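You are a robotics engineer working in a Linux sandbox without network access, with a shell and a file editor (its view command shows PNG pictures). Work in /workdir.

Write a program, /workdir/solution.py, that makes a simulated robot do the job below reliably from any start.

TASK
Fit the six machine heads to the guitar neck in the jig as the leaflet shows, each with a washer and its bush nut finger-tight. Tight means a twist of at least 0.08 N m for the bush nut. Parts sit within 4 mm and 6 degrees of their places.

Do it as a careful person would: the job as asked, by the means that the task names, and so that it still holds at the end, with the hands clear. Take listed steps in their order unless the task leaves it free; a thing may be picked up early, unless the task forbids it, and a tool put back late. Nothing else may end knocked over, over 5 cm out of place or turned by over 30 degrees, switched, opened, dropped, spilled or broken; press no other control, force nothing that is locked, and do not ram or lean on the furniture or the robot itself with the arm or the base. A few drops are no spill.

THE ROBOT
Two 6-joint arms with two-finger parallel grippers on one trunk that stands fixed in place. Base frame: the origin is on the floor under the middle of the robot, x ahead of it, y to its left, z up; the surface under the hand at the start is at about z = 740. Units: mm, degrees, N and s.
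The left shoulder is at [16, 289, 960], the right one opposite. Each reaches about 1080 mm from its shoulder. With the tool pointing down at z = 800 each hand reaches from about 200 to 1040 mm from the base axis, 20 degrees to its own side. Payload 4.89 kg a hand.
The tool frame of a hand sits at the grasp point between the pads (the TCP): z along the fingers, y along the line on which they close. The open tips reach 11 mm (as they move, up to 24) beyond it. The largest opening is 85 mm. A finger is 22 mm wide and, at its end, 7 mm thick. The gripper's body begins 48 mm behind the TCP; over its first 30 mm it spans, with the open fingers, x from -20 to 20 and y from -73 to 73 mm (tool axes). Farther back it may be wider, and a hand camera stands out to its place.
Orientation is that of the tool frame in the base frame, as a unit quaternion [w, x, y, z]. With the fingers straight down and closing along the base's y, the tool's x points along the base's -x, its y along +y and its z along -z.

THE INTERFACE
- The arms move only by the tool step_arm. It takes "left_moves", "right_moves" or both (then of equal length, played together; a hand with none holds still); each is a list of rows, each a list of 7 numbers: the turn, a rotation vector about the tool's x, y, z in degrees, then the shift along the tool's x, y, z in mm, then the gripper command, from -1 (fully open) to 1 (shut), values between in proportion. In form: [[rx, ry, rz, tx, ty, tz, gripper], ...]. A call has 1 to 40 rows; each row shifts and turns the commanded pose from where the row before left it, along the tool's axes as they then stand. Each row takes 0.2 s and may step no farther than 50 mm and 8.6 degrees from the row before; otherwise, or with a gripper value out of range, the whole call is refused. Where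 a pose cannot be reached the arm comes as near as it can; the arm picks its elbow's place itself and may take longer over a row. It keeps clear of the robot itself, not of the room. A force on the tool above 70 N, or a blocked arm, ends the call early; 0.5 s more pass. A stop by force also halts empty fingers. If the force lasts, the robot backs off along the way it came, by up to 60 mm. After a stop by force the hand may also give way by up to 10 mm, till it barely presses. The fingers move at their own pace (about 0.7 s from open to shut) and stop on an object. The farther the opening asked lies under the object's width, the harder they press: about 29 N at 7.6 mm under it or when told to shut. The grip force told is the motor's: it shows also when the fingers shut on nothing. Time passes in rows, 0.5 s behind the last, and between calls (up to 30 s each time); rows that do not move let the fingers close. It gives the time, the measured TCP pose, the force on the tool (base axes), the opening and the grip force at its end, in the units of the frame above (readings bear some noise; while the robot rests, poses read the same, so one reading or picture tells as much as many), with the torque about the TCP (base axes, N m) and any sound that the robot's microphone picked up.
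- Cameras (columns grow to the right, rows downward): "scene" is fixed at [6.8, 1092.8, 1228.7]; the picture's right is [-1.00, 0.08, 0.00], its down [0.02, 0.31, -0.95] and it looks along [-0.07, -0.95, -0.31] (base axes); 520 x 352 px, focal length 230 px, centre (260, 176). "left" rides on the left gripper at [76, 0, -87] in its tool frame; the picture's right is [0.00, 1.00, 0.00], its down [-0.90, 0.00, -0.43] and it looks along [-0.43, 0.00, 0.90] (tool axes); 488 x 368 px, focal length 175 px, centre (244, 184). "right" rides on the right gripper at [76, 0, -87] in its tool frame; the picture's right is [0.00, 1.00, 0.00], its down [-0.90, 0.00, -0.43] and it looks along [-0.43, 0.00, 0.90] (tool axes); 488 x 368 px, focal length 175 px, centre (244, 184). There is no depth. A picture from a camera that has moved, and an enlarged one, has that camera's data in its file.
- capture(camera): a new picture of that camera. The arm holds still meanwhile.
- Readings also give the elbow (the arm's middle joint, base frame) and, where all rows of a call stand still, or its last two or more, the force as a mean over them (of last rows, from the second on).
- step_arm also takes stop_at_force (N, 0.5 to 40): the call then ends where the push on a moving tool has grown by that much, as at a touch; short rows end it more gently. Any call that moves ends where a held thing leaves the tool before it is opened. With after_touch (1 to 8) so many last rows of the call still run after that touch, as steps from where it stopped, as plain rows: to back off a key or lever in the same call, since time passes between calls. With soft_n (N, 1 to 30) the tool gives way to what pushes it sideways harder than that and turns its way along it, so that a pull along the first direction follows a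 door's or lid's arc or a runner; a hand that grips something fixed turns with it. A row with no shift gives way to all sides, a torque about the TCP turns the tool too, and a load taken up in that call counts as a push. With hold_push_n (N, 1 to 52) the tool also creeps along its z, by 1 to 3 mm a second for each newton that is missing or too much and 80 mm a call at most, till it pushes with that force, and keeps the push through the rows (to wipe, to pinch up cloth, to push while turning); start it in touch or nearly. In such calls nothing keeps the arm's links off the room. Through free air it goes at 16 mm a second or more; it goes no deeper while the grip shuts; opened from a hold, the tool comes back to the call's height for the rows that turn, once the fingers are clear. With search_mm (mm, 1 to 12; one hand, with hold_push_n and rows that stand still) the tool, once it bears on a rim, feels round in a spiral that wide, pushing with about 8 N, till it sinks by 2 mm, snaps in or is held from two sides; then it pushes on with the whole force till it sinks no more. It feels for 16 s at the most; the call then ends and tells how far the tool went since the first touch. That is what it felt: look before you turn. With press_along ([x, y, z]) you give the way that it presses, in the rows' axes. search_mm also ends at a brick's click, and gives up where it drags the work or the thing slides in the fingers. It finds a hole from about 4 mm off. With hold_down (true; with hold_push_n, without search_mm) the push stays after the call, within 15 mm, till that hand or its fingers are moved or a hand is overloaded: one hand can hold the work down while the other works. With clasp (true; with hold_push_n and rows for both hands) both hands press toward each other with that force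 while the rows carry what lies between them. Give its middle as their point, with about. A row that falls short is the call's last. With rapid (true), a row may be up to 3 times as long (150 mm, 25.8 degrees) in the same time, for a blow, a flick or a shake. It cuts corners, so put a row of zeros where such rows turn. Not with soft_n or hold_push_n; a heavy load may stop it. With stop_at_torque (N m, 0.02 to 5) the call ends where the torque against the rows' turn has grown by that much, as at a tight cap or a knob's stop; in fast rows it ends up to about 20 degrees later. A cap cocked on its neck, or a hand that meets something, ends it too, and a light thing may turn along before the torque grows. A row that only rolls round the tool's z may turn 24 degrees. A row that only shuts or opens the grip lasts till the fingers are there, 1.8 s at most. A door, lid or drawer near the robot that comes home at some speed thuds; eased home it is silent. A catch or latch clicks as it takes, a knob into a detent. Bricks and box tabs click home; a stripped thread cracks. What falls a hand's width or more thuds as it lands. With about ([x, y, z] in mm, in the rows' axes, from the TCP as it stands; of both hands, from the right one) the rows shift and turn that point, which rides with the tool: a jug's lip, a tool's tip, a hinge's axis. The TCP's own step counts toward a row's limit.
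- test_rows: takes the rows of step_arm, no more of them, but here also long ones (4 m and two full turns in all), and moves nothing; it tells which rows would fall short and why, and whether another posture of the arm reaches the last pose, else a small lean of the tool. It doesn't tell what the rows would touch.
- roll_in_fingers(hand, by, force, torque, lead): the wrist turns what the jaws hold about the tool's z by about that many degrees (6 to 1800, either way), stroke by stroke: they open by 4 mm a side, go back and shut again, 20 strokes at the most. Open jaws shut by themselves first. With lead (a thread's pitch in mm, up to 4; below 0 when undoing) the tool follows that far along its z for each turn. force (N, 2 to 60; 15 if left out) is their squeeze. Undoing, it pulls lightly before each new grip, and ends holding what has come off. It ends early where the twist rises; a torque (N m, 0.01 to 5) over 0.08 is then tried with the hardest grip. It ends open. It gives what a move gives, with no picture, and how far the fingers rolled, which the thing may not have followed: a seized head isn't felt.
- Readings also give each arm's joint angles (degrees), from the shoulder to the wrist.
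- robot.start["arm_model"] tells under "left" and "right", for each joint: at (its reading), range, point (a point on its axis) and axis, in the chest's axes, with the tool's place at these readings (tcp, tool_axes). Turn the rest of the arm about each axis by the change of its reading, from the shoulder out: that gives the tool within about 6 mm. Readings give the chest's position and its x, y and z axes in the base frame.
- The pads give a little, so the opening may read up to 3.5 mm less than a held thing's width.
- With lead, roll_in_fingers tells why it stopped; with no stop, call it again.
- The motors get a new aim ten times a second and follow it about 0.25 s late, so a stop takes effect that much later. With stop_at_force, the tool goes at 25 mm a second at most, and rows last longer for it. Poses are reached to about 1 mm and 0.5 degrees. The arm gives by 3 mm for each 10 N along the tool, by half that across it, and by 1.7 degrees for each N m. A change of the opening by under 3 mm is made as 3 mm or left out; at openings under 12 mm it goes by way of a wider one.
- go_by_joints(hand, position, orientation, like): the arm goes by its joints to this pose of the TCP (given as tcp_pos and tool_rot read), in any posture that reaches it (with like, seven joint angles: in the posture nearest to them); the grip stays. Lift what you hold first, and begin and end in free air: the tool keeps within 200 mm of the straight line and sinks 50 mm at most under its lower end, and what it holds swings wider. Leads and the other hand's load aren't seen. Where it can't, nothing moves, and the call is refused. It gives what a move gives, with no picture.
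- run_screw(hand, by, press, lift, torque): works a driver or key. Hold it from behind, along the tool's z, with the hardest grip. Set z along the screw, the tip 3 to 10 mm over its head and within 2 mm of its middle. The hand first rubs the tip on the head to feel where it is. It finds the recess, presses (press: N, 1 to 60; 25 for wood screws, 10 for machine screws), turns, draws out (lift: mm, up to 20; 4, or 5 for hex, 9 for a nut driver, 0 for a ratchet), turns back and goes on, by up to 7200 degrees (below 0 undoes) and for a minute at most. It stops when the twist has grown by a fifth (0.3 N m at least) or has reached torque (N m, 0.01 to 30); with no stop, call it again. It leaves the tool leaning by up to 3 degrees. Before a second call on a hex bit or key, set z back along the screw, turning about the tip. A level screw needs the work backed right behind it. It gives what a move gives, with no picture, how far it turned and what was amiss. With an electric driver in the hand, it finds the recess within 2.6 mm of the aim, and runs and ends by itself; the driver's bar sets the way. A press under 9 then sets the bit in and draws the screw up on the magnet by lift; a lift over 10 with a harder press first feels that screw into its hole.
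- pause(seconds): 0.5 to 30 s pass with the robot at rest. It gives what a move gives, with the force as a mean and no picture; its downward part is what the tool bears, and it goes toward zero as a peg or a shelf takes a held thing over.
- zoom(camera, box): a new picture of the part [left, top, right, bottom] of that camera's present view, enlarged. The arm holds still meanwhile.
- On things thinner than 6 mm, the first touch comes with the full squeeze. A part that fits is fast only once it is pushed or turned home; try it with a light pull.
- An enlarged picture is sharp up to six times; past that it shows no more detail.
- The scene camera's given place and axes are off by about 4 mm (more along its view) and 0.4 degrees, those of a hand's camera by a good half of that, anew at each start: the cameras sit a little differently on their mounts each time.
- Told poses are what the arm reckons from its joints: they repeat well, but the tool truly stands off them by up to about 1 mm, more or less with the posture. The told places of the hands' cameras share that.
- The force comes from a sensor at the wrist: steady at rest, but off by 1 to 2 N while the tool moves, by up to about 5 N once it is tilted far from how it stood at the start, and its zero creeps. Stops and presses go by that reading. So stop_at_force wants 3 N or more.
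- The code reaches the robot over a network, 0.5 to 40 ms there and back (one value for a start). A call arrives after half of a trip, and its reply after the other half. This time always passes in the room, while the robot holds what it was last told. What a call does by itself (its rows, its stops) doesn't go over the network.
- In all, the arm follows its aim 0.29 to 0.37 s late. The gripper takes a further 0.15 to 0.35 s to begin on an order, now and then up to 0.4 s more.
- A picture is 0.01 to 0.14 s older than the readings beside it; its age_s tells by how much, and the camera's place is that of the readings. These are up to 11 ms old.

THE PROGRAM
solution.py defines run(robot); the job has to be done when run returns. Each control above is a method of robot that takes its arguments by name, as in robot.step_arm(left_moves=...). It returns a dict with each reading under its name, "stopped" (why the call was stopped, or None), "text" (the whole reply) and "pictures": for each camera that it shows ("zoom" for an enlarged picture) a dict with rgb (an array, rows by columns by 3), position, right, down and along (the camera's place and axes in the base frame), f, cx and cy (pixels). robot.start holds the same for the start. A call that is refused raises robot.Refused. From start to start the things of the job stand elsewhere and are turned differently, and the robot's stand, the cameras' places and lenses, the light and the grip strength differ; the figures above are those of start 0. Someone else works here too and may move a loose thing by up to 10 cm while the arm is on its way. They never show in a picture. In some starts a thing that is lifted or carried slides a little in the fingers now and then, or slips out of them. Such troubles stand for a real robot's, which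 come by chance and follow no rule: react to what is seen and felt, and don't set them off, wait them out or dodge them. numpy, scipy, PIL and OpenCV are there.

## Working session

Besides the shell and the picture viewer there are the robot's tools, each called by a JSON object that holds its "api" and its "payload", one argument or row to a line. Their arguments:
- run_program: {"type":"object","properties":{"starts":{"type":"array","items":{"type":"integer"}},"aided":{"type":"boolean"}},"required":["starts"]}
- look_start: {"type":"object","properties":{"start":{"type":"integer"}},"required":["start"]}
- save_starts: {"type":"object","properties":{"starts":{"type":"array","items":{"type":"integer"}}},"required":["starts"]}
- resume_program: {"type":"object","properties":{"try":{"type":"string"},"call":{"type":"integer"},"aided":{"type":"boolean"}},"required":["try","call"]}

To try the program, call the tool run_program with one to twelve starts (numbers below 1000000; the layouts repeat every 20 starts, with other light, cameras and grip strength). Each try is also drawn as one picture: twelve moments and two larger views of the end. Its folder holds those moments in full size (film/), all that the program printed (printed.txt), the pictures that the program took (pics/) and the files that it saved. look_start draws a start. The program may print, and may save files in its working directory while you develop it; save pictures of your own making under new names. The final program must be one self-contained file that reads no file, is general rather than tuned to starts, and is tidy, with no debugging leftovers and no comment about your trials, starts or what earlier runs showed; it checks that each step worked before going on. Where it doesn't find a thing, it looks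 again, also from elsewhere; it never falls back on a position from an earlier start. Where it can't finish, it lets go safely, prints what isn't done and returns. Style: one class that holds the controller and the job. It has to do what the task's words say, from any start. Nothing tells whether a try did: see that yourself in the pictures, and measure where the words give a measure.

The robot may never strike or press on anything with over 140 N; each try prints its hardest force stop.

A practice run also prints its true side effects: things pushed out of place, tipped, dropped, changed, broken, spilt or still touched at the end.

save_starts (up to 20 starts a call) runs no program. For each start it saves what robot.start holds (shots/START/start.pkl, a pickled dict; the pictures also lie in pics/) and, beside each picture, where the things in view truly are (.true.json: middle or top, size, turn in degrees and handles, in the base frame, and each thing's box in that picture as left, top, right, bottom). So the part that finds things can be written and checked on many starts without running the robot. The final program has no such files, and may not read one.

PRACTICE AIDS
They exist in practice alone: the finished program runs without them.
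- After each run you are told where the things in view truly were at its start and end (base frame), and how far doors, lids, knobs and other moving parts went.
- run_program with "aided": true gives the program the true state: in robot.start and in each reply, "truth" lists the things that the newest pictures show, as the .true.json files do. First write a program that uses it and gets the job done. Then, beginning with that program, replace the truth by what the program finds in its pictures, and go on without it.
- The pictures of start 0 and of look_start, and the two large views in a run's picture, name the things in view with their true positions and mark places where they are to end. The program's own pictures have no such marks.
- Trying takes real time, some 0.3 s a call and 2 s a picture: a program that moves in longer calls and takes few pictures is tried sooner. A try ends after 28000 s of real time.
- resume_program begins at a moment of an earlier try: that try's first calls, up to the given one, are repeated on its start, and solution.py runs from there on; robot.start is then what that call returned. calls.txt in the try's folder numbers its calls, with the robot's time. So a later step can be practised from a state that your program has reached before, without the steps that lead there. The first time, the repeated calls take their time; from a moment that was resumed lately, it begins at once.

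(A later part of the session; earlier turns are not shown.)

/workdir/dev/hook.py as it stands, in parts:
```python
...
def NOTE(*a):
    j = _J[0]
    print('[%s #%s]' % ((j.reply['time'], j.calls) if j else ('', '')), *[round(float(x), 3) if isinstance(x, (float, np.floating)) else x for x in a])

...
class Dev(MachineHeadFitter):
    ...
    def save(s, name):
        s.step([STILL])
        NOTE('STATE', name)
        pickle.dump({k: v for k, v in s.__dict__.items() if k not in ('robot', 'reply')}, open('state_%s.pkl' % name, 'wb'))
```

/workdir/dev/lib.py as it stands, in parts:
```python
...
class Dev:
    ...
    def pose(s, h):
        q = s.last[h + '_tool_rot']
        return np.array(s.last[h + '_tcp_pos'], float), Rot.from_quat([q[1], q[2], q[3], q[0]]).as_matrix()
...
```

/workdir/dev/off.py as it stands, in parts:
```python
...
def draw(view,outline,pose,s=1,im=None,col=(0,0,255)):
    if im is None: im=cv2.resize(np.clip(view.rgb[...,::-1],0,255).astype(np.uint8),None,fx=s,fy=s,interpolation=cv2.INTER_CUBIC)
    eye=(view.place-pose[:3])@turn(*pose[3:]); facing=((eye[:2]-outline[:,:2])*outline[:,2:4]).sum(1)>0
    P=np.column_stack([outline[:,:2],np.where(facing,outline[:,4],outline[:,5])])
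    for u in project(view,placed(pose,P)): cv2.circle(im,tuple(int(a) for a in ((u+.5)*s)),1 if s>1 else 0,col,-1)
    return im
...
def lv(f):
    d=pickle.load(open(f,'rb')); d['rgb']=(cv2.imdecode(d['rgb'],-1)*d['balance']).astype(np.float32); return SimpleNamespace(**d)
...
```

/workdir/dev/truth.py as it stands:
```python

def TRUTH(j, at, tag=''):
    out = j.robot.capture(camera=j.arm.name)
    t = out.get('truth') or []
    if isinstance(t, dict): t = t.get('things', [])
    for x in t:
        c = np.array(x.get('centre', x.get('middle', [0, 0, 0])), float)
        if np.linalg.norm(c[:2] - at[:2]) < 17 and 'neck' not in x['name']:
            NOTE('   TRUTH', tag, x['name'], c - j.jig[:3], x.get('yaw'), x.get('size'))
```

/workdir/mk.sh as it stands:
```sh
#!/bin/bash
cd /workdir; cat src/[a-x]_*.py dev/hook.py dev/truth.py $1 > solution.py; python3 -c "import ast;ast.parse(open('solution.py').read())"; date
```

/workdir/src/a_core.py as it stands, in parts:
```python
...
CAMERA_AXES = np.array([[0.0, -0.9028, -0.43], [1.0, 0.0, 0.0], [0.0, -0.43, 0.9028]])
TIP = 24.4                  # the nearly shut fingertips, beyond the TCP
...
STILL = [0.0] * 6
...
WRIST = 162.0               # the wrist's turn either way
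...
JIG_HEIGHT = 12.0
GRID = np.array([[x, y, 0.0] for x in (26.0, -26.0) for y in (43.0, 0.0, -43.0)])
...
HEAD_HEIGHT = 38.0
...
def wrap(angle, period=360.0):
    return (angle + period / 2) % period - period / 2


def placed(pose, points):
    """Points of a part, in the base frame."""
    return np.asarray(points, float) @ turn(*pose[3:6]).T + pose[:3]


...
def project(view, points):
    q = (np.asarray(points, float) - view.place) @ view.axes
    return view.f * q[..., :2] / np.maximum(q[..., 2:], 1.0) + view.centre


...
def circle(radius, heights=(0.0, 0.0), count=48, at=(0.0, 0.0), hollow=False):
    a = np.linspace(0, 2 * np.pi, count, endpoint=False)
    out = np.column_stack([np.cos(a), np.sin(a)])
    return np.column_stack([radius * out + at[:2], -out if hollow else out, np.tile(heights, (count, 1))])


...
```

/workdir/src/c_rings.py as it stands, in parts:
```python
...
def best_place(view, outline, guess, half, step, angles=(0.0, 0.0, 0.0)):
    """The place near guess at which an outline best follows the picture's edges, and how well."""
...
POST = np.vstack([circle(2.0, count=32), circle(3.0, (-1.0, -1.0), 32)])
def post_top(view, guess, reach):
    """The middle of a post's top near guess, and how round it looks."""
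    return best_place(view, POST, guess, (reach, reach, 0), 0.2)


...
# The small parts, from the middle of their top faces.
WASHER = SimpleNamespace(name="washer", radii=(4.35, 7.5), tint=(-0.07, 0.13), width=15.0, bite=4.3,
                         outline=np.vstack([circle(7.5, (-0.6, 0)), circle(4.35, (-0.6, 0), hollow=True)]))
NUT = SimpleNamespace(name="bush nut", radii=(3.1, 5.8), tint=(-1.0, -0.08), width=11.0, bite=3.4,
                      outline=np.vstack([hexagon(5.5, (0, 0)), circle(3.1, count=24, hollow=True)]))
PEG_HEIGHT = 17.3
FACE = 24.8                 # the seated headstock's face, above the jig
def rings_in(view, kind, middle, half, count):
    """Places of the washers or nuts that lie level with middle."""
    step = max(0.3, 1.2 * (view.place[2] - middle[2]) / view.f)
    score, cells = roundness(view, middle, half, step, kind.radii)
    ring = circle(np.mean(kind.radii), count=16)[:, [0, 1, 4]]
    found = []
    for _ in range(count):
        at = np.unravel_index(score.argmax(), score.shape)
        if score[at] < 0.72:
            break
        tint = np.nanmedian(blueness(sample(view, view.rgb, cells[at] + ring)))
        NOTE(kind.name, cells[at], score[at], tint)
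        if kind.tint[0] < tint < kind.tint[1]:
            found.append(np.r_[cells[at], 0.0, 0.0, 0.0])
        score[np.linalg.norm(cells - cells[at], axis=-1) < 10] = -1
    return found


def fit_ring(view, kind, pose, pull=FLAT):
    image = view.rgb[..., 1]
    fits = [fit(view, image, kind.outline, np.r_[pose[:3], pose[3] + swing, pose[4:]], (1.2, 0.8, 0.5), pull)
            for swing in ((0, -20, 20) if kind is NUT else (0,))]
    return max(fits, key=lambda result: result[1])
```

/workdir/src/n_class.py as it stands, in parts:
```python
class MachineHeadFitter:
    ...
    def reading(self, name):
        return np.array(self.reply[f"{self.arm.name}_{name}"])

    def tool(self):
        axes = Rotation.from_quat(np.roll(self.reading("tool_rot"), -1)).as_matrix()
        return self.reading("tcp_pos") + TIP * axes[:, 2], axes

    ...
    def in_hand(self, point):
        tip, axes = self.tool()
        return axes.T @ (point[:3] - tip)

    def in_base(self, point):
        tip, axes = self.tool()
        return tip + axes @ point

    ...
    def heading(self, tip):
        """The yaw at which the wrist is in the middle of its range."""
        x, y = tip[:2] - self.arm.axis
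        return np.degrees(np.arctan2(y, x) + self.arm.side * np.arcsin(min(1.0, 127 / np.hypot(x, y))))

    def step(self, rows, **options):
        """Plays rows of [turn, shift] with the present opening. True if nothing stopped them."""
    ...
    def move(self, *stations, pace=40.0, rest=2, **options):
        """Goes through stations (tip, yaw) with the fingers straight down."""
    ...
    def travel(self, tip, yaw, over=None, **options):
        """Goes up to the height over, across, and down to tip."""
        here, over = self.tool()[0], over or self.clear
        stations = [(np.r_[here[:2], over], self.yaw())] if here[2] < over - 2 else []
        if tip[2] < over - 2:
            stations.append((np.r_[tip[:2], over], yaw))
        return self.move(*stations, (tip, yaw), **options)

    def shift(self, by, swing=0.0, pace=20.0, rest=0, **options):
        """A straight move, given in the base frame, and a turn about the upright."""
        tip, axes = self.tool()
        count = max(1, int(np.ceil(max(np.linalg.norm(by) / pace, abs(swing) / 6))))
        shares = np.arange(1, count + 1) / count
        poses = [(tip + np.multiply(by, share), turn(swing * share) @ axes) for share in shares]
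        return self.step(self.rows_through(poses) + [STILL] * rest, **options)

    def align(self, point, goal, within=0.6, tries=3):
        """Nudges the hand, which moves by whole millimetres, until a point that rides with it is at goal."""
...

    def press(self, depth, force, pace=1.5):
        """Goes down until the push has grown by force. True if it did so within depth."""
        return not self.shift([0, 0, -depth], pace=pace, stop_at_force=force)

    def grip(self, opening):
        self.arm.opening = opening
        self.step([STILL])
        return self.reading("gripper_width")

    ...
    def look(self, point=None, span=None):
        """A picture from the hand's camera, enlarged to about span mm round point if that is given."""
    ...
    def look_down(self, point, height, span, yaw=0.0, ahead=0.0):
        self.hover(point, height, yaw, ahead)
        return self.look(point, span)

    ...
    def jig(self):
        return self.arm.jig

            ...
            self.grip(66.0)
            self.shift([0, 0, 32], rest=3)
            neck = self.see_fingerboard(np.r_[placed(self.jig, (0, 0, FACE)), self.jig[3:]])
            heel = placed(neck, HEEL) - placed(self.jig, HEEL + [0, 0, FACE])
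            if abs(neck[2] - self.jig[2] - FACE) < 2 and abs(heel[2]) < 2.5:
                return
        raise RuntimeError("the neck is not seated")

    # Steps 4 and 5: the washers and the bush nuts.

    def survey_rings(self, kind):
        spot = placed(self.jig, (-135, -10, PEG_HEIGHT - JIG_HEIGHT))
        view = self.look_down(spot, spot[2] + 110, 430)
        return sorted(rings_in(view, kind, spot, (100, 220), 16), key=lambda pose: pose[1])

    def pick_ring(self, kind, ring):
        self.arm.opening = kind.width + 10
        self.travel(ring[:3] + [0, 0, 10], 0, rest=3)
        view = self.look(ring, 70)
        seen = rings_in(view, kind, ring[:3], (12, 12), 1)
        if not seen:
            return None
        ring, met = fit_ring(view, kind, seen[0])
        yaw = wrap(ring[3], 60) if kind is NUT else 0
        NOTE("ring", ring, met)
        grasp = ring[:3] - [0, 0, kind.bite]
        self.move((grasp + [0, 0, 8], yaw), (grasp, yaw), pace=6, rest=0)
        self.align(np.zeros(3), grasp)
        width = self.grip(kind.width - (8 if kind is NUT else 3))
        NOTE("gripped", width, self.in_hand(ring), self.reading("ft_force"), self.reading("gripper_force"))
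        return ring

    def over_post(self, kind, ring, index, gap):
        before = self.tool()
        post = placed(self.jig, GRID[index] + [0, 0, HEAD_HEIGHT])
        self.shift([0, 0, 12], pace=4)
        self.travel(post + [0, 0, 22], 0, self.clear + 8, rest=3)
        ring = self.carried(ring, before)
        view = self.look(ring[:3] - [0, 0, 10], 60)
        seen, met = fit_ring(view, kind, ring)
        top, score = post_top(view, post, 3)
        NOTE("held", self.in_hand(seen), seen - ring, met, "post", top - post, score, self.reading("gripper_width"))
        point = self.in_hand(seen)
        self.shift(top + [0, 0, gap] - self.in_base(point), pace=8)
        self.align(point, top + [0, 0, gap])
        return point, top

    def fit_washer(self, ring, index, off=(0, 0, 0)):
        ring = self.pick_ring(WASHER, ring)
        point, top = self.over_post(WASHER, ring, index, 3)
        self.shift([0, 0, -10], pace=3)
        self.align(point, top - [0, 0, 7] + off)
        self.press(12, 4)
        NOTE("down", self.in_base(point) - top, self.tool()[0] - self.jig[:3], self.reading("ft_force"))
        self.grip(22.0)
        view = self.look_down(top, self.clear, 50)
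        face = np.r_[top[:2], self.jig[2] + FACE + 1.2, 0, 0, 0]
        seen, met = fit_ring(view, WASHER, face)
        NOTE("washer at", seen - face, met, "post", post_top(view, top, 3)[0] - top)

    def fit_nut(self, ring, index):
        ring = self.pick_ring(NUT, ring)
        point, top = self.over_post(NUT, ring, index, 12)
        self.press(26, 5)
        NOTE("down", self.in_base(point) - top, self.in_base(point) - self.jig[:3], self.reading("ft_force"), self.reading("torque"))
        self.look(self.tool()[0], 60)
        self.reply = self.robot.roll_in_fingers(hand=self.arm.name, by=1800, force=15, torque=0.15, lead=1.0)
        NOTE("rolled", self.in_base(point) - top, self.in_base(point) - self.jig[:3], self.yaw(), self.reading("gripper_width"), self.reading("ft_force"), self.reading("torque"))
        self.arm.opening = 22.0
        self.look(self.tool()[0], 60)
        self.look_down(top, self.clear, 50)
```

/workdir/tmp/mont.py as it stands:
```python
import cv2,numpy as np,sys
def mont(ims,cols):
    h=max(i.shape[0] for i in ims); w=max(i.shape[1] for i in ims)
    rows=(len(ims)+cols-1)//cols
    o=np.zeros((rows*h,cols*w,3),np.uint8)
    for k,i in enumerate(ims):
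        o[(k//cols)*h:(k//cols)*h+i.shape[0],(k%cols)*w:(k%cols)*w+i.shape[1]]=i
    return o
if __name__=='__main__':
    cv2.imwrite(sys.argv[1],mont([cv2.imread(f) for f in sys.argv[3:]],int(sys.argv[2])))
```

View /workdir/tmp/s.png

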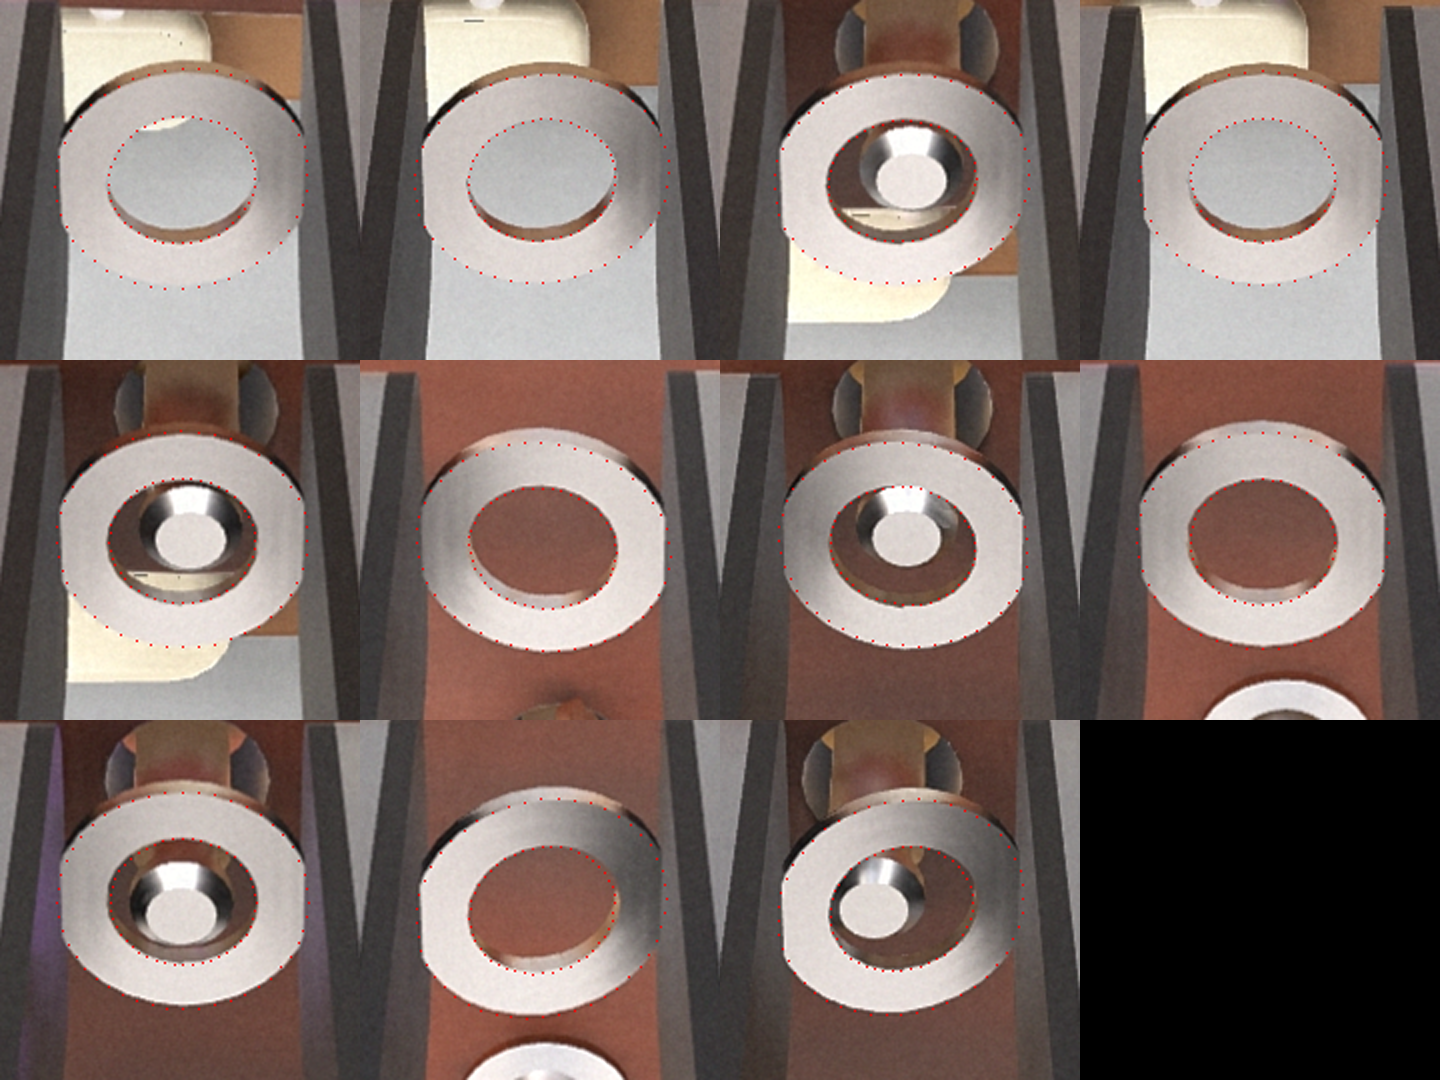

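```bash
cd /workdir && python3 - <<'E'
s=open('src/n_class.py').read()
i=s.index('    # Steps 4 and 5')
s=s[:i]+'''    # Steps 4 and 5: the washers and the bush nuts.

    def post(self, index):
        return placed(self.jig, GRID[index] + [0, 0, HEAD_HEIGHT])

    def survey_rings(self, kind):
        spot = placed(self.jig, (-135, -10, PEG_HEIGHT - JIG_HEIGHT))
        view = self.look_down(spot, spot[2] + 110, 430)
        return sorted(rings_in(view, kind, spot, (100, 220), 16), key=lambda pose: pose[1])

    def pick_ring(self, kind, ring):
        """Lifts a washer or nut off its peg. Where its top is in the hand, or None."""
        self.arm.opening = kind.width + 8
        self.travel(ring[:3] + [0, 0, 10], 0)
        view = self.look(ring, 70)
        seen = rings_in(view, kind, ring[:3], (12, 12), 1)
        if not seen:
            return None
        ring, met = fit_ring(view, kind, seen[0])
        yaw = wrap(ring[3], 60) if kind is NUT else 0
        grasp = ring[:3] - [0, 0, kind.bite]
        self.move((grasp + [0, 0, 8], yaw), (grasp, yaw), pace=6, rest=0)
        self.align(np.zeros(3), grasp)
        width = self.grip(kind.squeeze)
        point = self.in_hand(ring) * [1, 0, 1]
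        NOTE("gripped", kind.name, ring, met, width, self.in_hand(ring), self.reading("ft_force"))
        if abs(width - kind.width) > 1.2:
            self.grip(kind.width + 8)
            return None
        self.shift([0, 0, 12], pace=4)
        return point

    def bring(self, kind, point, index, gap):
        """Carries a washer or nut till its top is gap above a post's. Where it is in the hand, and the post's top."""
        post = self.post(index)
        self.travel(post + [0, 0, gap + 4 + point[2]], 0, self.clear)
        view = self.look(post + [0, 0, gap / 2], 55)
        seen, score = best_place(view, kind.outline, self.in_base(point), (5, 0.5, 0), 0.3, (self.yaw(), 0, 0))
        top, top_score = post_top(view, post, 2)
        NOTE("held", self.in_hand(seen) - point, score, "post", top - post, top_score, self.reading("gripper_width"))
        if abs(self.in_hand(seen)[0] - point[0]) > 0.7:
            point = self.in_hand(seen) * [1, 0, 1]
        return point, top

    def inspect(self, index):
        """From straight above: a post's top, and the offset of its washer or None if none lies there."""
        view = self.look_down(self.post(index), self.clear, 50)
        top, top_score = post_top(view, self.post(index), 2)
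        level = np.r_[top[:2], self.jig[2] + FACE + 1.2]
        washer, score = best_place(view, circle(7.5), level, (2.4, 2.4, 0), 0.3)
        NOTE("inspect", index, top - self.post(index), top_score, "washer", washer - level, score)
        return top, washer - level if score > 0.6 else None

    def centre_washer(self, top, offset, opening=15.0):
        """Sweeps a washer to the middle of its post between the fingertips."""
        yaw = np.degrees(np.arctan2(offset[1], offset[0])) + 90
        yaw = self.heading(top) + wrap(yaw - self.heading(top), 180)
        spot = np.r_[top[:2], self.jig[2] + FACE + 1]
        self.arm.opening = 21.0
        self.travel(spot, yaw, pace=25, rest=0)
        self.align(np.zeros(3), spot)
        self.trim(np.zeros(3), spot)
        self.step([STILL] * 3, hold_push_n=2)
        NOTE("sweep", self.tool()[0] - spot, self.reading("ft_force"))
        self.grip(opening)
        NOTE("swept", self.tool()[0] - spot, self.reading("ft_force"), self.reading("gripper_width"), self.reading("gripper_force"))
        self.grip(21.0)

    def place_washer(self, point, index, off=(0, 0, 0)):
        point, top = self.bring(WASHER, point, index, 8)
        self.align(point, top + [0, 0, 4])
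        rest = np.r_[top[:2], self.jig[2] + FACE + 0.8 - point[2]] + off
        self.shift([0, 0, rest[2] - self.in_base(point)[2]], pace=3, stop_at_force=4)
        self.align(point, rest)
        self.trim(point, rest)
        NOTE("letting go", self.in_base(point) - rest, self.reading("ft_force"), self.reading("gripper_width"))
        self.grip(19.0)
'''
s=s.replace('''    def press(self, depth''','''    def trim(self, point, goal):
        """Takes up what is left under a millimetre by leaning the hand in steps of half a degree."""
        for _ in range(2):
            miss = self.in_hand(goal) - point
            lean = np.clip(np.round(2 * np.degrees([-miss[1], miss[0]]) / (TIP + point[2])) / 2, -2, 2)
            NOTE("trim", miss, lean)
            if np.abs(miss[:2]).max() < 0.2:
                return
            self.step([[*lean, 0, 0, 0, 0]])

    def press(self, depth''')
open('src/n_class.py','w').write(s)
s=open('src/c_rings.py').read()
s=s.replace('width=15.0, bite=4.3,','width=15.0, bite=4.2, squeeze=12.0,').replace('width=11.0, bite=3.4,','width=11.0, bite=4.2, squeeze=3.0,')
s=s.replace('        NOTE(kind.name, cells[at], score[at], tint)\n','')
open('src/c_rings.py','w').write(s)
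E
cat > dev/m8.py <<'E'
def run(robot):
    j = Dev(robot, '/workdir/runs/012_start0/state_neck.pkl')
    j.left.mount[:3] += CAMERA_AXES.T @ [0, 0, -1]
    W = j.survey_rings(WASHER)
    for i, off in enumerate([(0, 0, 0), (0, 0, 0), (0, 0, 0), (1.0, 0, 0), (0, 1, 0), (-0.8, -0.8, 0)]):
        p = j.pick_ring(WASHER, W[i])
        j.place_washer(p, i, off)
        top, o = j.inspect(i)
    j.save('washers')
    for i, w in ((3, 15), (4, 14.5), (5, 14)):
        top, o = j.inspect(i)
        j.centre_washer(top, o, w)
        top, o = j.inspect(i)
E
./mk.sh dev/m8.py
```

```text
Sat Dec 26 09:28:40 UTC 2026
```

{"api": "resume_program", "payload": {
  "try": "012_start0",
  "call": 134
}}

```text
start 0: the program ran to its end; ended at 378 s after 122 calls; force stops 0; side effects: none; picture: runs/018_start0/film.png
truly, at the start (base frame, mm): guitar neck middle [692.0, -105.0, 779.0], turned -92.0 degrees; machine head middle [386.0, -199.0, 759.0], turned 177.0 degrees; washer middle [392.0, 129.0, 757.0], turned -90.0 degrees; machine head middle [440.0, -165.0, 759.0], turned 153.0 degrees; washer middle [392.0, 87.0, 757.0], turned -90.0 degrees; machine head middle [397.0, -285.0, 759.0], turned -164.0 degrees; washer middle [392.0, 45.0, 757.0], turned -90.0 degrees; machine head middle [409.0, -471.0, 759.0], turned -40.0 degrees; washer middle [392.0, 3.0, 757.0], turned -90.0 degrees; machine head middle [415.0, -347.0, 759.0], turned 95.0 degrees; washer middle [392.0, -39.0, 757.0], turned -90.0 degrees; machine head middle [434.0, -399.0, 759.0], turned 82.0 degrees; washer middle [392.0, -81.0, 757.0], turned -90.0 degrees; bush nut middle [426.0, 129.0, 753.0], turned -90.0 degrees; bush nut middle [426.0, 87.0, 753.0], turned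 -90.0 degrees; bush nut middle [426.0, 45.0, 753.0], turned -90.0 degrees
truly, at the end (base frame, mm): guitar neck middle [547.0, -181.0, 777.0], turned -90.0 degrees; machine head middle [508.0, 101.0, 771.0], turned 90.0 degrees; washer middle [520.0, 14.0, 778.0], turned -90.0 degrees; machine head middle [508.0, 58.0, 771.0], turned 90.0 degrees; washer middle [521.0, 57.0, 778.0], turned -90.0 degrees; machine head middle [586.0, 98.0, 771.0], turned -90.0 degrees; machine head middle [586.0, 12.0, 771.0], turned -90.0 degrees; machine head middle [507.0, 15.0, 771.0], turned 90.0 degrees; machine head middle [586.0, 55.0, 771.0], turned -90.0 degrees; bush nut middle [426.0, 129.0, 753.0], turned -90.0 degrees; bush nut middle [426.0, 87.0, 753.0], turned -90.0 degrees; bush nut middle [426.0, -81.0, 753.0], turned -90.0 degrees; neck stand middle [692.0, -114.0, 753.0], turned -92.0 degrees; peg board middle [409.0, 24.0, 749.0], turned -90.0 degrees; white parts box lid flap middle [552.0, 315.0, 741.0], turned to 0.0 degrees (shut 90.0, open 0.0); leaflet middle [876.0, -206.0, 873.0], turned -90.0 degrees
truly, parts that move: white parts box right back ear turns from 90 (shut) to 0 (open) degrees: 0 at the start, 0 to 0 on the way, 0 at the end; white parts box right side turns from 90 (shut) to 0 (open) degrees: -0 at the start, -0 to -0 on the way, -0 at the end; white parts box right lid wing turns from 90 (shut) to 0 (open) degrees: 0 at the start, 0 to 0 on the way, 0 at the end; white parts box lid flap turns from 90 (shut) to 0 (open) degrees: 0 at the start, 0 to 0 on the way, 0 at the end
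 757.4   10.02   0.     0.  ] 0.99 14.7 [ 0.13  0.21 -4.7 ] [0.5 0.2 0.3]
[311.5 #201] held [-0.07  0.08  0.  ] 0.843 post [ 0.2 -0.5  0. ] 0.341 14.7
[311.5 #201] align [ 0.32 -0.38 -7.7 ]
[312.4 #202] align [ 0.42 -0.68  0.4 ]
[313.2 #203] align [0.62 0.42 0.7 ]
[315.7 #205] align [-0.68  1.42  0.3 ]
[316.5 #206] align [ 0.42  0.22 -0.1 ]
[316.5 #206] trim [-0.42  0.22  0.1 ] [-0.5 -1. ]
[317.3 #207] trim [-0.22  0.3   0.11] [-1.  -0.5]
[318.1 #208] letting go [0.23 0.95 0.01] [0.1 0.5 0. ] 14.7
[321.4 #211] inspect 4 [ 0.35 -0.15  0.  ] 0.861 washer [0.22 1.5  0.  ] 0.972
[326.1 #214] align [0.42 0.31 0.4 ]
[327.5 #215] gripped washer [392.27 129.06 757.4    4.97   0.     0.  ] 0.99 14.7 [-0.41  0.24 -4.6 ] [ 0.5 -0.2  0.2]
[331.3 #218] held [-0.15  0.08  0.  ] 0.747 post [0.3 0.  0. ] 0.595 14.7
[331.3 #218] align [-0.72 -0.78 -8.9 ]
[332.3 #219] align [ 0.58  0.62 -0.  ]
[333.1 #220] align [-0.62 -0.68 -0.3 ]
[335.5 #222] align [-0.02 -0.24 -0.  ]
[335.5 #222] trim [ 0.02 -0.24  0.  ] [0.5 0. ]
[336.3 #223] trim [ 0.02 -0.22 -0.09] [0.5 0. ]
[337.1 #224] letting go [0.12 0.26 0.01] [0.6 0.2 0.3] 14.7
[340.4 #227] inspect 5 [ 0.05 -0.5   0.  ] 0.886 washer [-0.75  0.83  0.  ] 0.971
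[341.4 #228] STATE washers
[343.4 #230] inspect 3 [ 0.2 -0.3  0. ] 0.923 washer [ 0.45 -0.45  0.  ] 0.977
[347.0 #231] align [-0.53 -0.46 -0.1 ]
[347.0 #231] trim [0.7  0.04 0.1 ] [-0.   1.5]
[347.8 #232] trim [-0.03  0.11  0.11] [-0.5 -0. ]
[349.0 #233] sweep [ 0.3   0.02 -1.09] [-0.1  0.3  2.5]
[350.2 #234] swept [ 0.08  0.27 -0.89] [-0.8  0.9  3.7] 15.2 1.0
[354.2 #237] inspect 3 [ 0.25 -0.35  0.  ] 0.907 washer [ 0.38 -0.38  0.  ] 0.972
[356.2 #239] inspect 4 [ 0.45 -0.2   0.  ] 0.642 washer [0.22 1.5  0.  ] 0.965
[358.4 #240] align [-0.05  0.69 -0.1 ]
[359.3 #241] align [-0.15 -0.41  0.2 ]
[359.3 #241] trim [ 0.09 -0.43 -0.2 ] [1. 0.]
[360.1 #242] trim [-0.04 -0.11  0.  ] [ 0.5 -0. ]
[361.3 #243] sweep [ 0.18  0.02 -1.  ] [0.7 0.4 0.5]
[362.5 #244] swept [ 0.38  0.37 -0.7 ] [0.4 1.2 3. ] 14.1 0.6
[365.7 #247] inspect 4 [ 0.3  -0.35  0.  ] 0.851 washer [0.22 0.6  0.  ] 0.965
[367.7 #249] inspect 5 [ 0.2 -0.1  0. ] 0.9 washer [-0.68  0.83  0.  ] 0.975
[370.9 #250] align [-0.17  0.19  0.2 ]
[370.9 #250] trim [ 0.01  0.26 -0.2 ] [-0.5  0. ]
[371.7 #251] trim [ 0.02 -0.04 -0.3 ] [0. 0.]
[372.9 #252] sweep [ 0.3  0.6 -0.9] [0.4 1.  2.6]
[373.9 #253] swept [ 0.2  0.7 -0.8] [0.1 0.9 3.5] 14.1 0.0
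[377.8 #256] inspect 5 [ 0.35 -0.3   0.  ] 0.936 washer [-0.52  0.53  0.  ] 0.975
```

```bash
cd /workdir; grep -v 'align' runs/018_start0/printed.txt | cut -c1-200
```

```text
[234.8 #140] gripped washer [392.17 -81.01 757.4   -1.61   0.    -0.  ] 1.0 14.7 [ 0.13  0.25 -4.7 ] [0.5 0.5 0.2]
[239.0 #143] held [-0.45 -0.   -0.  ] 0.764 post [-0.15 -0.25  0.  ] 0.414 14.7
[242.2 #146] trim [-0.37 -0.38 -0.2 ] [ 1. -1.]
[243.0 #147] trim [0.29 0.12 0.2 ] [-0.5  1. ]
[243.8 #148] letting go [ 0.03 -0.02  0.  ] [0.  0.1 0.5] 14.7
[247.5 #151] inspect 0 [-0.25 -0.25  0.  ] 0.836 washer [ 0.22 -1.72  0.  ] 0.969
[254.8 #156] gripped washer [392.32 -38.78 757.4   -2.24   0.    -0.  ] 0.99 14.7 [ 0.38  0.27 -3.9 ] [0.  0.3 0. ]
[258.8 #159] held [-0.07 -0.15 -0.  ] 0.84 post [ 0.  -0.4  0. ] 0.283 14.7
[261.4 #161] trim [-0.27  0.01 -0.2 ] [-0.  -0.5]
[262.2 #162] trim [-0.16 -0.09 -0.2 ] [ 0.  -0.5]
[262.2 #162] letting go [-0.16  0.09 -0.2 ] [0.6 0.1 0.8] 14.7
[265.8 #165] inspect 1 [-0.3 -0.5  0. ] 0.854 washer [-0.45 -0.82  0.  ] 0.968
[272.2 #169] gripped washer [392.29   2.89 757.4   -3.29   0.    -0.  ] 1.0 14.7 [ 0.57 -0.31 -4.4 ] [0.5 0.4 0.2]
[276.0 #172] held [-0.6  -0.08 -0.  ] 0.699 post [-0.3  -0.25  0.  ] 0.342 14.7
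[278.6 #174] trim [0.26 0.51 0.01] [-1.5  0.5]
[279.4 #175] trim [ 0.    0.23 -0.28] [-0.5  0. ]
[280.2 #176] letting go [ 0.14 -0.08 -0.18] [0.4 0.8 0.2] 14.7
[283.7 #179] inspect 2 [ 0.1 -0.3  0. ] 0.852 washer [-0.22 -0.9   0.  ] 0.971
[290.0 #183] gripped washer [392.3   45.16 757.4   -7.37   0.     0.  ] 0.823 14.7 [ 0.3   0.32 -3.9 ] [0.4 0.3 0.4]
[293.7 #186] held [0.3  0.07 0.  ] 0.908 post [ 0.15 -0.45  0.  ] 0.273 14.7
[297.7 #190] trim [-0.07  0.35  0.6 ] [-1. -0.]
[298.5 #191] trim [0.07 0.09 0.6 ] [-0.5  0. ]
[298.5 #191] letting go [ 0.07 -0.1   0.6 ] [0.4 0.1 0.3] 14.7
[301.7 #194] inspect 3 [ 0.25 -0.25  0.  ] 0.895 washer [ 0.52 -0.45  0.  ] 0.973
[307.8 #198] gripped washer [392.21  87.07 757.4   10.02   0.     0.  ] 0.99 14.7 [ 0.13  0.21 -4.7 ] [0.5 0.2 0.3]
[311.5 #201] held [-0.07  0.08  0.  ] 0.843 post [ 0.2 -0.5  0. ] 0.341 14.7
[316.5 #206] trim [-0.42  0.22  0.1 ] [-0.5 -1. ]
[317.3 #207] trim [-0.22  0.3   0.11] [-1.  -0.5]
[318.1 #208] letting go [0.23 0.95 0.01] [0.1 0.5 0. ] 14.7
[321.4 #211] inspect 4 [ 0.35 -0.15  0.  ] 0.861 washer [0.22 1.5  0.  ] 0.972
[327.5 #215] gripped washer [392.27 129.06 757.4    4.97   0.     0.  ] 0.99 14.7 [-0.41  0.24 -4.6 ] [ 0.5 -0.2  0.2]
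[331.3 #218] held [-0.15  0.08  0.  ] 0.747 post [0.3 0.  0. ] 0.595 14.7
[335.5 #222] trim [ 0.02 -0.24  0.  ] [0.5 0. ]
[336.3 #223] trim [ 0.02 -0.22 -0.09] [0.5 0. ]
[337.1 #224] letting go [0.12 0.26 0.01] [0.6 0.2 0.3] 14.7
[340.4 #227] inspect 5 [ 0.05 -0.5   0.  ] 0.886 washer [-0.75  0.83  0.  ] 0.971
[341.4 #228] STATE washers
[343.4 #230] inspect 3 [ 0.2 -0.3  0. ] 0.923 washer [ 0.45 -0.45  0.  ] 0.977
[347.0 #231] trim [0.7  0.04 0.1 ] [-0.   1.5]
[347.8 #232] trim [-0.03  0.11  0.11] [-0.5 -0. ]
[349.0 #233] sweep [ 0.3   0.02 -1.09] [-0.1  0.3  2.5]
[350.2 #234] swept [ 0.08  0.27 -0.89] [-0.8  0.9  3.7] 15.2 1.0
[354.2 #237] inspect 3 [ 0.25 -0.35  0.  ] 0.907 washer [ 0.38 -0.38  0.  ] 0.972
[356.2 #239] inspect 4 [ 0.45 -0.2   0.  ] 0.642 washer [0.22 1.5  0.  ] 0.965
[359.3 #241] trim [ 0.09 -0.43 -0.2 ] [1. 0.]
[360.1 #242] trim [-0.04 -0.11  0.  ] [ 0.5 -0. ]
[361.3 #243] sweep [ 0.18  0.02 -1.  ] [0.7 0.4 0.5]
[362.5 #244] swept [ 0.38  0.37 -0.7 ] [0.4 1.2 3. ] 14.1 0.6
[365.7 #247] inspect 4 [ 0.3  -0.35  0.  ] 0.851 washer [0.22 0.6  0.  ] 0.965
[367.7 #249] inspect 5 [ 0.2 -0.1  0. ] 0.9 washer [-0.68  0.83  0.  ] 0.975
[370.9 #250] trim [ 0.01  0.26 -0.2 ] [-0.5  0. ]
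[371.7 #251] trim [ 0.02 -0.04 -0.3 ] [0. 0.]
[372.9 #252] sweep [ 0.3  0.6 -0.9] [0.4 1.  2.6]
[373.9 #253] swept [ 0.2  0.7 -0.8] [0.1 0.9 3.5] 14.1 0.0
[377.8 #256] inspect 5 [ 0.35 -0.3   0.  ] 0.936 washer [-0.52  0.53  0.  ] 0.975
```

```bash
cd /workdir && cat > tmp/t3.py <<'E'
exec(open('/workdir/dev/off.py').read())
ims=[]
for n,idx in (('016_start0/v314_run',3),('016_start0/v317_run',3),('016_start0/v320_run',3),('016_start0/v323_run',3),('015_start0/v295_run',2),('015_start0/v291_run',2),('015_start0/v310_run',3),('015_start0/v314_run',3),('015_start0/v325_run',4),('015_start0/v329_run',4),('015_start0/v341_run',5),('015_start0/v345_run',5)):
    v=lv('runs/'+n+'.pkl'); v.place=v.place+[0,0,1]; tip,ax=v.tool; yaw=np.degrees(np.arctan2(-ax[0,1],ax[1,1]))
    post=placed(v.jig,GRID[idx]+[0,0,38])
    top,s=post_top(v,post,2)
    r=[best_place(v,NUT.outline,top-[0,0,5],(0,0,4),0.3,(yaw+d,0,0))+(d,) for d in range(-30,30,5)]
    p,s2,d=max(r,key=lambda x:x[1])
    print(n,top-post,round(s,2),'nut top',round(p[2]-v.jig[2],2),round(s2,2),d)
    im=draw(v,NUT.outline,np.r_[p,yaw+d,0,0],1); im=draw(v,POST,np.r_[top,0,0,0],1,im,(255,0,0)); c=project(v,p).astype(int)
    ims.append(cv2.resize(im[max(0,c[1]-90):c[1]+90,c[0]-90:c[0]+90],(360,360),interpolation=cv2.INTER_CUBIC))
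cv2.imwrite('tmp/s.png',mont(ims,4))
E
python3 tmp/t3.py
```

```text
016_start0/v314_run [0.45 0.1  0.  ] 0.86 nut top 32.77 0.74 0
016_start0/v317_run [ 0.55 -0.2   0.  ] 0.81 nut top 30.75 0.6 0
016_start0/v320_run [0.55 0.2  0.  ] 0.8 nut top 30.37 0.56 0
016_start0/v323_run [0.15 0.3  0.  ] 0.71 nut top 30.6 0.56 0
015_start0/v295_run [0.05 0.3  0.  ] 0.8 nut top 35.7 0.77 0
015_start0/v291_run [0.35 0.6  0.  ] 0.83 nut top 35.63 0.77 0
015_start0/v310_run [0.7 0.3 0. ] 0.84 nut top 34.95 0.82 0
015_start0/v314_run [0.4 0.1 0. ] 0.77 nut top 34.95 0.84 0
015_start0/v325_run [0.75 0.3  0.  ] 0.86 nut top 35.03 0.82 0
015_start0/v329_run [0.35 0.5  0.  ] 0.75 nut top 34.8 0.84 0
015_start0/v341_run [0.5 0.  0. ] 0.83 nut top 35.78 0.71 0
015_start0/v345_run [0.55 0.05 0.  ] 0.79 nut top 35.78 0.89 0
```

View /workdir/tmp/s.png

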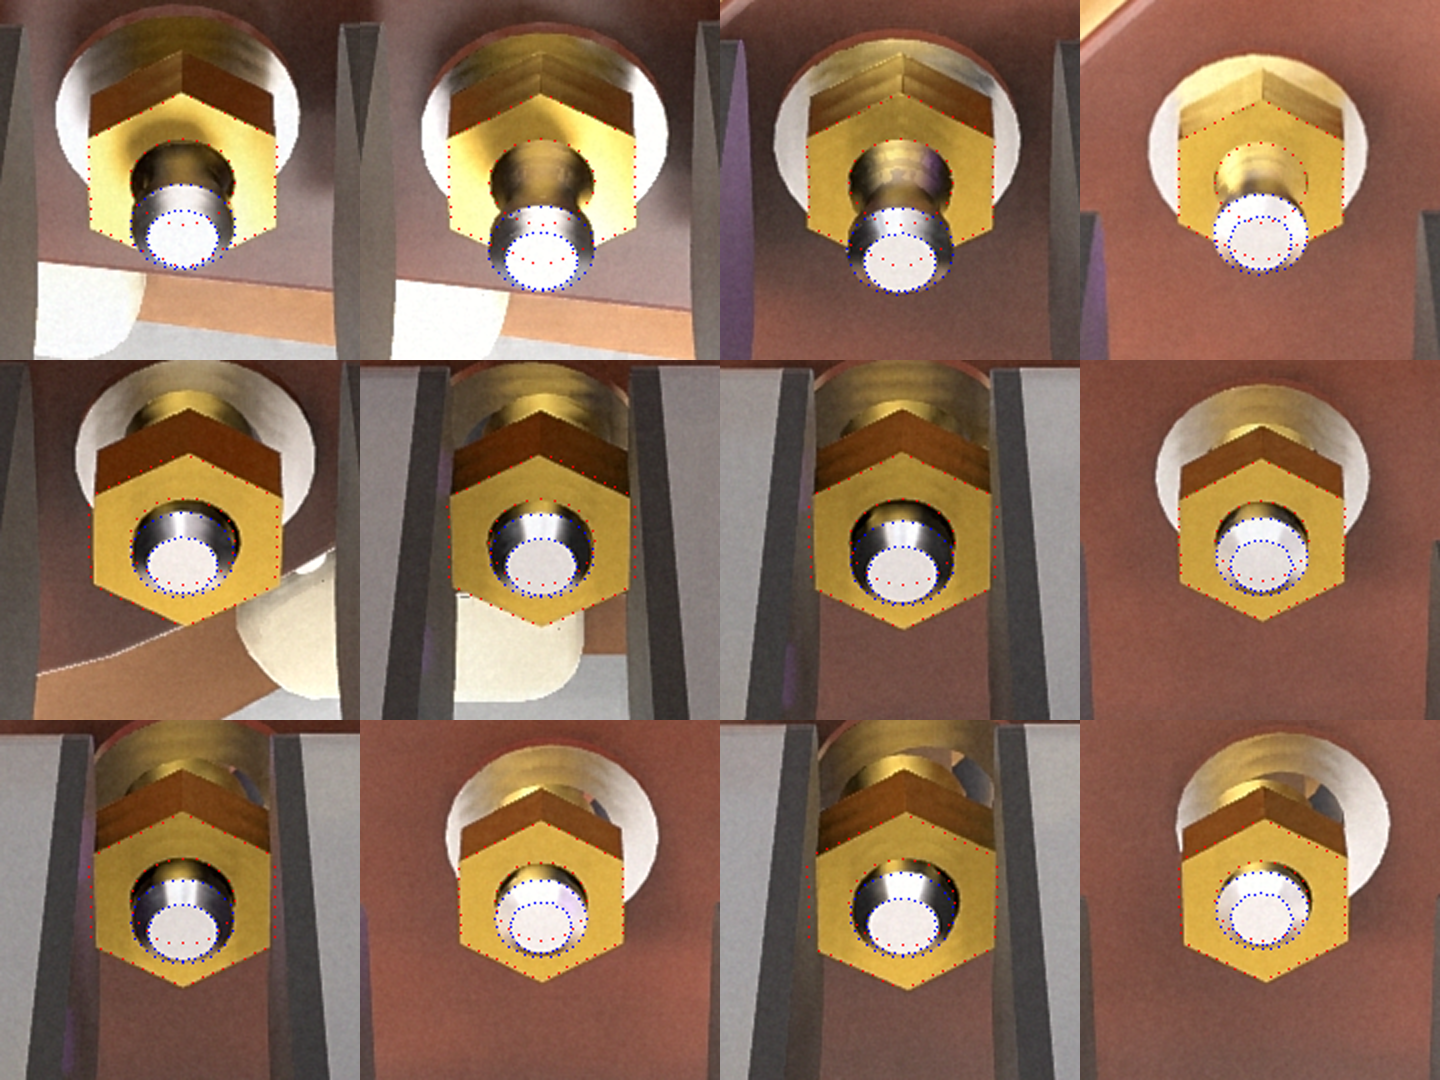

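```bash
cd /workdir && python3 - <<'E'
s=open('src/n_class.py').read()
i=s.index('    def bring(self')
s=s[:i]+'''    def bring(self, kind, point, top):
        """Carries a washer or nut to just above a post's top. Where it then is in the hand, or None if it is gone."""
        above = top + [0, 0, kind.height + 3]
        self.travel(above + [0, 0, point[2]], 0, self.clear)
        view = self.look(self.in_base(point), 50)
        seen, score = best_place(view, kind.outline, self.in_base(point), (5, 0.5, 0), 0.3, (self.yaw(), 0, 0))
        NOTE("held", self.in_hand(seen) - point, score, self.reading("gripper_width"))
        if abs(self.reading("gripper_width") - kind.width) > 1.2:
            return None
        if abs(self.in_hand(seen)[0] - point[0]) > 0.7:
            point = self.in_hand(seen) * [1, 0, 1]
        self.align(point, above)
        return point

    def inspect(self, index):
        """From straight above: a post's top, and the offset of its washer or None if none lies there."""
        view = self.look_down(self.post(index), self.clear, 50)
        top, top_score = post_top(view, self.post(index), 2)
        level = np.r_[top[:2], self.jig[2] + FACE + WASHER.height]
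        washer, score = best_place(view, circle(7.5), level, (2.4, 2.4, 0), 0.3)
        NOTE("inspect", index, top - self.post(index), top_score, "washer", washer - level, score)
        return top, washer - level if score > 0.6 else None

    def sweep(self, top):
        """With the fingertips round a post and down on the face, brushes its washer to the middle."""
        spot = np.r_[top[:2], self.jig[2] + FACE + 0.7]
        self.align(np.zeros(3), spot)
        self.trim(np.zeros(3), spot)
        self.shift([0, 0, round(self.jig[2] + FACE - 0.4 - self.tool()[0][2])])
        NOTE("sweep", self.tool()[0] - spot, self.reading("ft_force"))
        self.grip(13.5)
        NOTE("swept", self.tool()[0] - spot, self.reading("ft_force"), self.reading("gripper_width"), self.reading("gripper_force"))
        self.grip(20.0)

    def centre_washer(self, index, within=0.6):
        """Sweeps a washer until a nut's sleeve will pass through it. The post's top, or None if it has no washer."""
        for _ in range(4):
            top, offset = self.inspect(index)
            if offset is None:
                return None
            if np.linalg.norm(offset) < within:
                break
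            across = np.degrees(np.arctan2(offset[1], offset[0])) + 90
            self.arm.opening = 20.0
            self.travel(np.r_[top[:2], self.jig[2] + FACE + 2], wrap(across, 180), pace=25, rest=0)
            self.sweep(top)
            within = max(within, 0.6)
        return top

    def place_washer(self, point, top):
        point = self.bring(WASHER, point, top)
        self.shift([0, 0, self.jig[2] + FACE + 0.7 - self.tool()[0][2]], pace=3, stop_at_force=4)
        self.grip(20.0)
        self.sweep(top)

    def place_nut(self, point, top):
        """Slides a held nut down a post and lets it go there. True if it went over the post."""
        point = self.bring(NUT, point, top)
        self.trim(point, top)
        self.press(17, 3)
        NOTE("nut down", self.in_base(point) - top)
        if self.in_base(point)[2] > top[2] + 5:
            self.step([STILL], hold_push_n=4, search_mm=2)
            NOTE("searched", self.in_base(point) - top)
        if self.in_base(point)[2] > top[2] + 5:
            return False
        self.grip(17.0)
        return True

    def see_nut(self, index):
        """From beside a post: the place and yaw of its nut's top face, or None."""
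        view = self.look(self.post(index) - [0, 0, 6], 50)
        top = post_top(view, self.post(index), 2)[0]
        (place, score), yaw = max(((best_place(view, NUT.outline, top - [0, 0, 5], (0, 0, 4), 0.3, (yaw, 0, 0)), yaw)
                                   for yaw in range(0, 60, 4)), key=lambda result: result[0][1])
        NOTE("nut", index, place - self.jig[:3], wrap(yaw - self.yaw(), 60), score)
        return np.r_[place, yaw] if score > 0.4 else None

    def roll(self, angle, opening, **options):
        """Sets the opening, then turns the hand about its own axis; a positive angle screws in."""
        self.arm.opening = opening
        count = int(np.ceil(abs(angle) / 23.5))
        turned = np.linspace(0, angle, count + 1).round(1)
        return self.step([STILL] + [[0, 0, part, 0, 0, 0] for part in np.diff(turned)], **options)

    def straddle(self, nut):
        """Puts the open fingers on a nut's flats, with the wrist wound back."""
        spot = np.r_[nut[:2], self.jig[2] + FACE + 2.7]
        self.arm.opening = 17.0
        self.travel(spot, self.yaw(), spot[2] - 5, pace=15, rest=0)
        wound = self.heading(spot) + WRIST - (self.heading(spot) + WRIST - nut[3]) % 60
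        self.roll(self.heading(spot) + wrap(self.yaw() - self.heading(spot)) - wound, 17.0)
        self.align(np.zeros(3), spot)
        self.trim(np.zeros(3), spot)
        return wound - self.heading(spot) + WRIST

    def screw(self, index):
        nut = self.see_nut(index)
        span = self.straddle(nut)
        stroke = span // 60 * 60
        todo = (nut[2] - self.jig[2] - 30.4) / 0.75 * 360 - 150
        NOTE('stroke', span, todo)
        while todo > 0:
            part = min(stroke, np.ceil(todo / 60) * 60)
            ok = self.roll(part, 8.0, stop_at_torque=0.1)
            NOTE("stroke", ok, self.tool()[0] - nut[:3], self.yaw(), self.reading("ft_force"), self.reading("torque"), self.reading("gripper_width"), self.reading("gripper_force"))
            if not ok:
                break
            todo -= part
            self.roll(-part, 17.0)
        self.grip(17.0)
        self.see_nut(index)
        self.reply = self.robot.roll_in_fingers(hand=self.arm.name, by=720, force=15, torque=0.15, lead=0.75)
        self.arm.opening = 18.5
        self.see_nut(index)
'''
open('src/n_class.py','w').write(s)
s=open('src/c_rings.py').read()
s=s.replace('width=15.0, bite','width=15.0, height=1.2, bite').replace('width=11.0, bite','width=11.0, height=9.5, bite')
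open('src/c_rings.py','w').write(s)
E
cat > dev/m9.py <<'E'
def run(robot):
    j = Dev(robot, '/workdir/runs/018_start0/state_washers.pkl')
    j.arm.opening = 21.0
    N = j.survey_rings(NUT)
    for i in (0, 1, 2, 3, 4, 5):
        top, o = j.inspect(i)
        p = j.pick_ring(NUT, N[i])
        if not j.place_nut(p, top): return
        nut = j.see_nut(i)
        if nut[2] > j.jig[2] + 35.35:
            j.centre_washer(i, 0)
            j.travel(j.post(i), 0)
        if i < 3: j.screw(i)
E
./mk.sh dev/m9.py
```

```text
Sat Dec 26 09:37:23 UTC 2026
```

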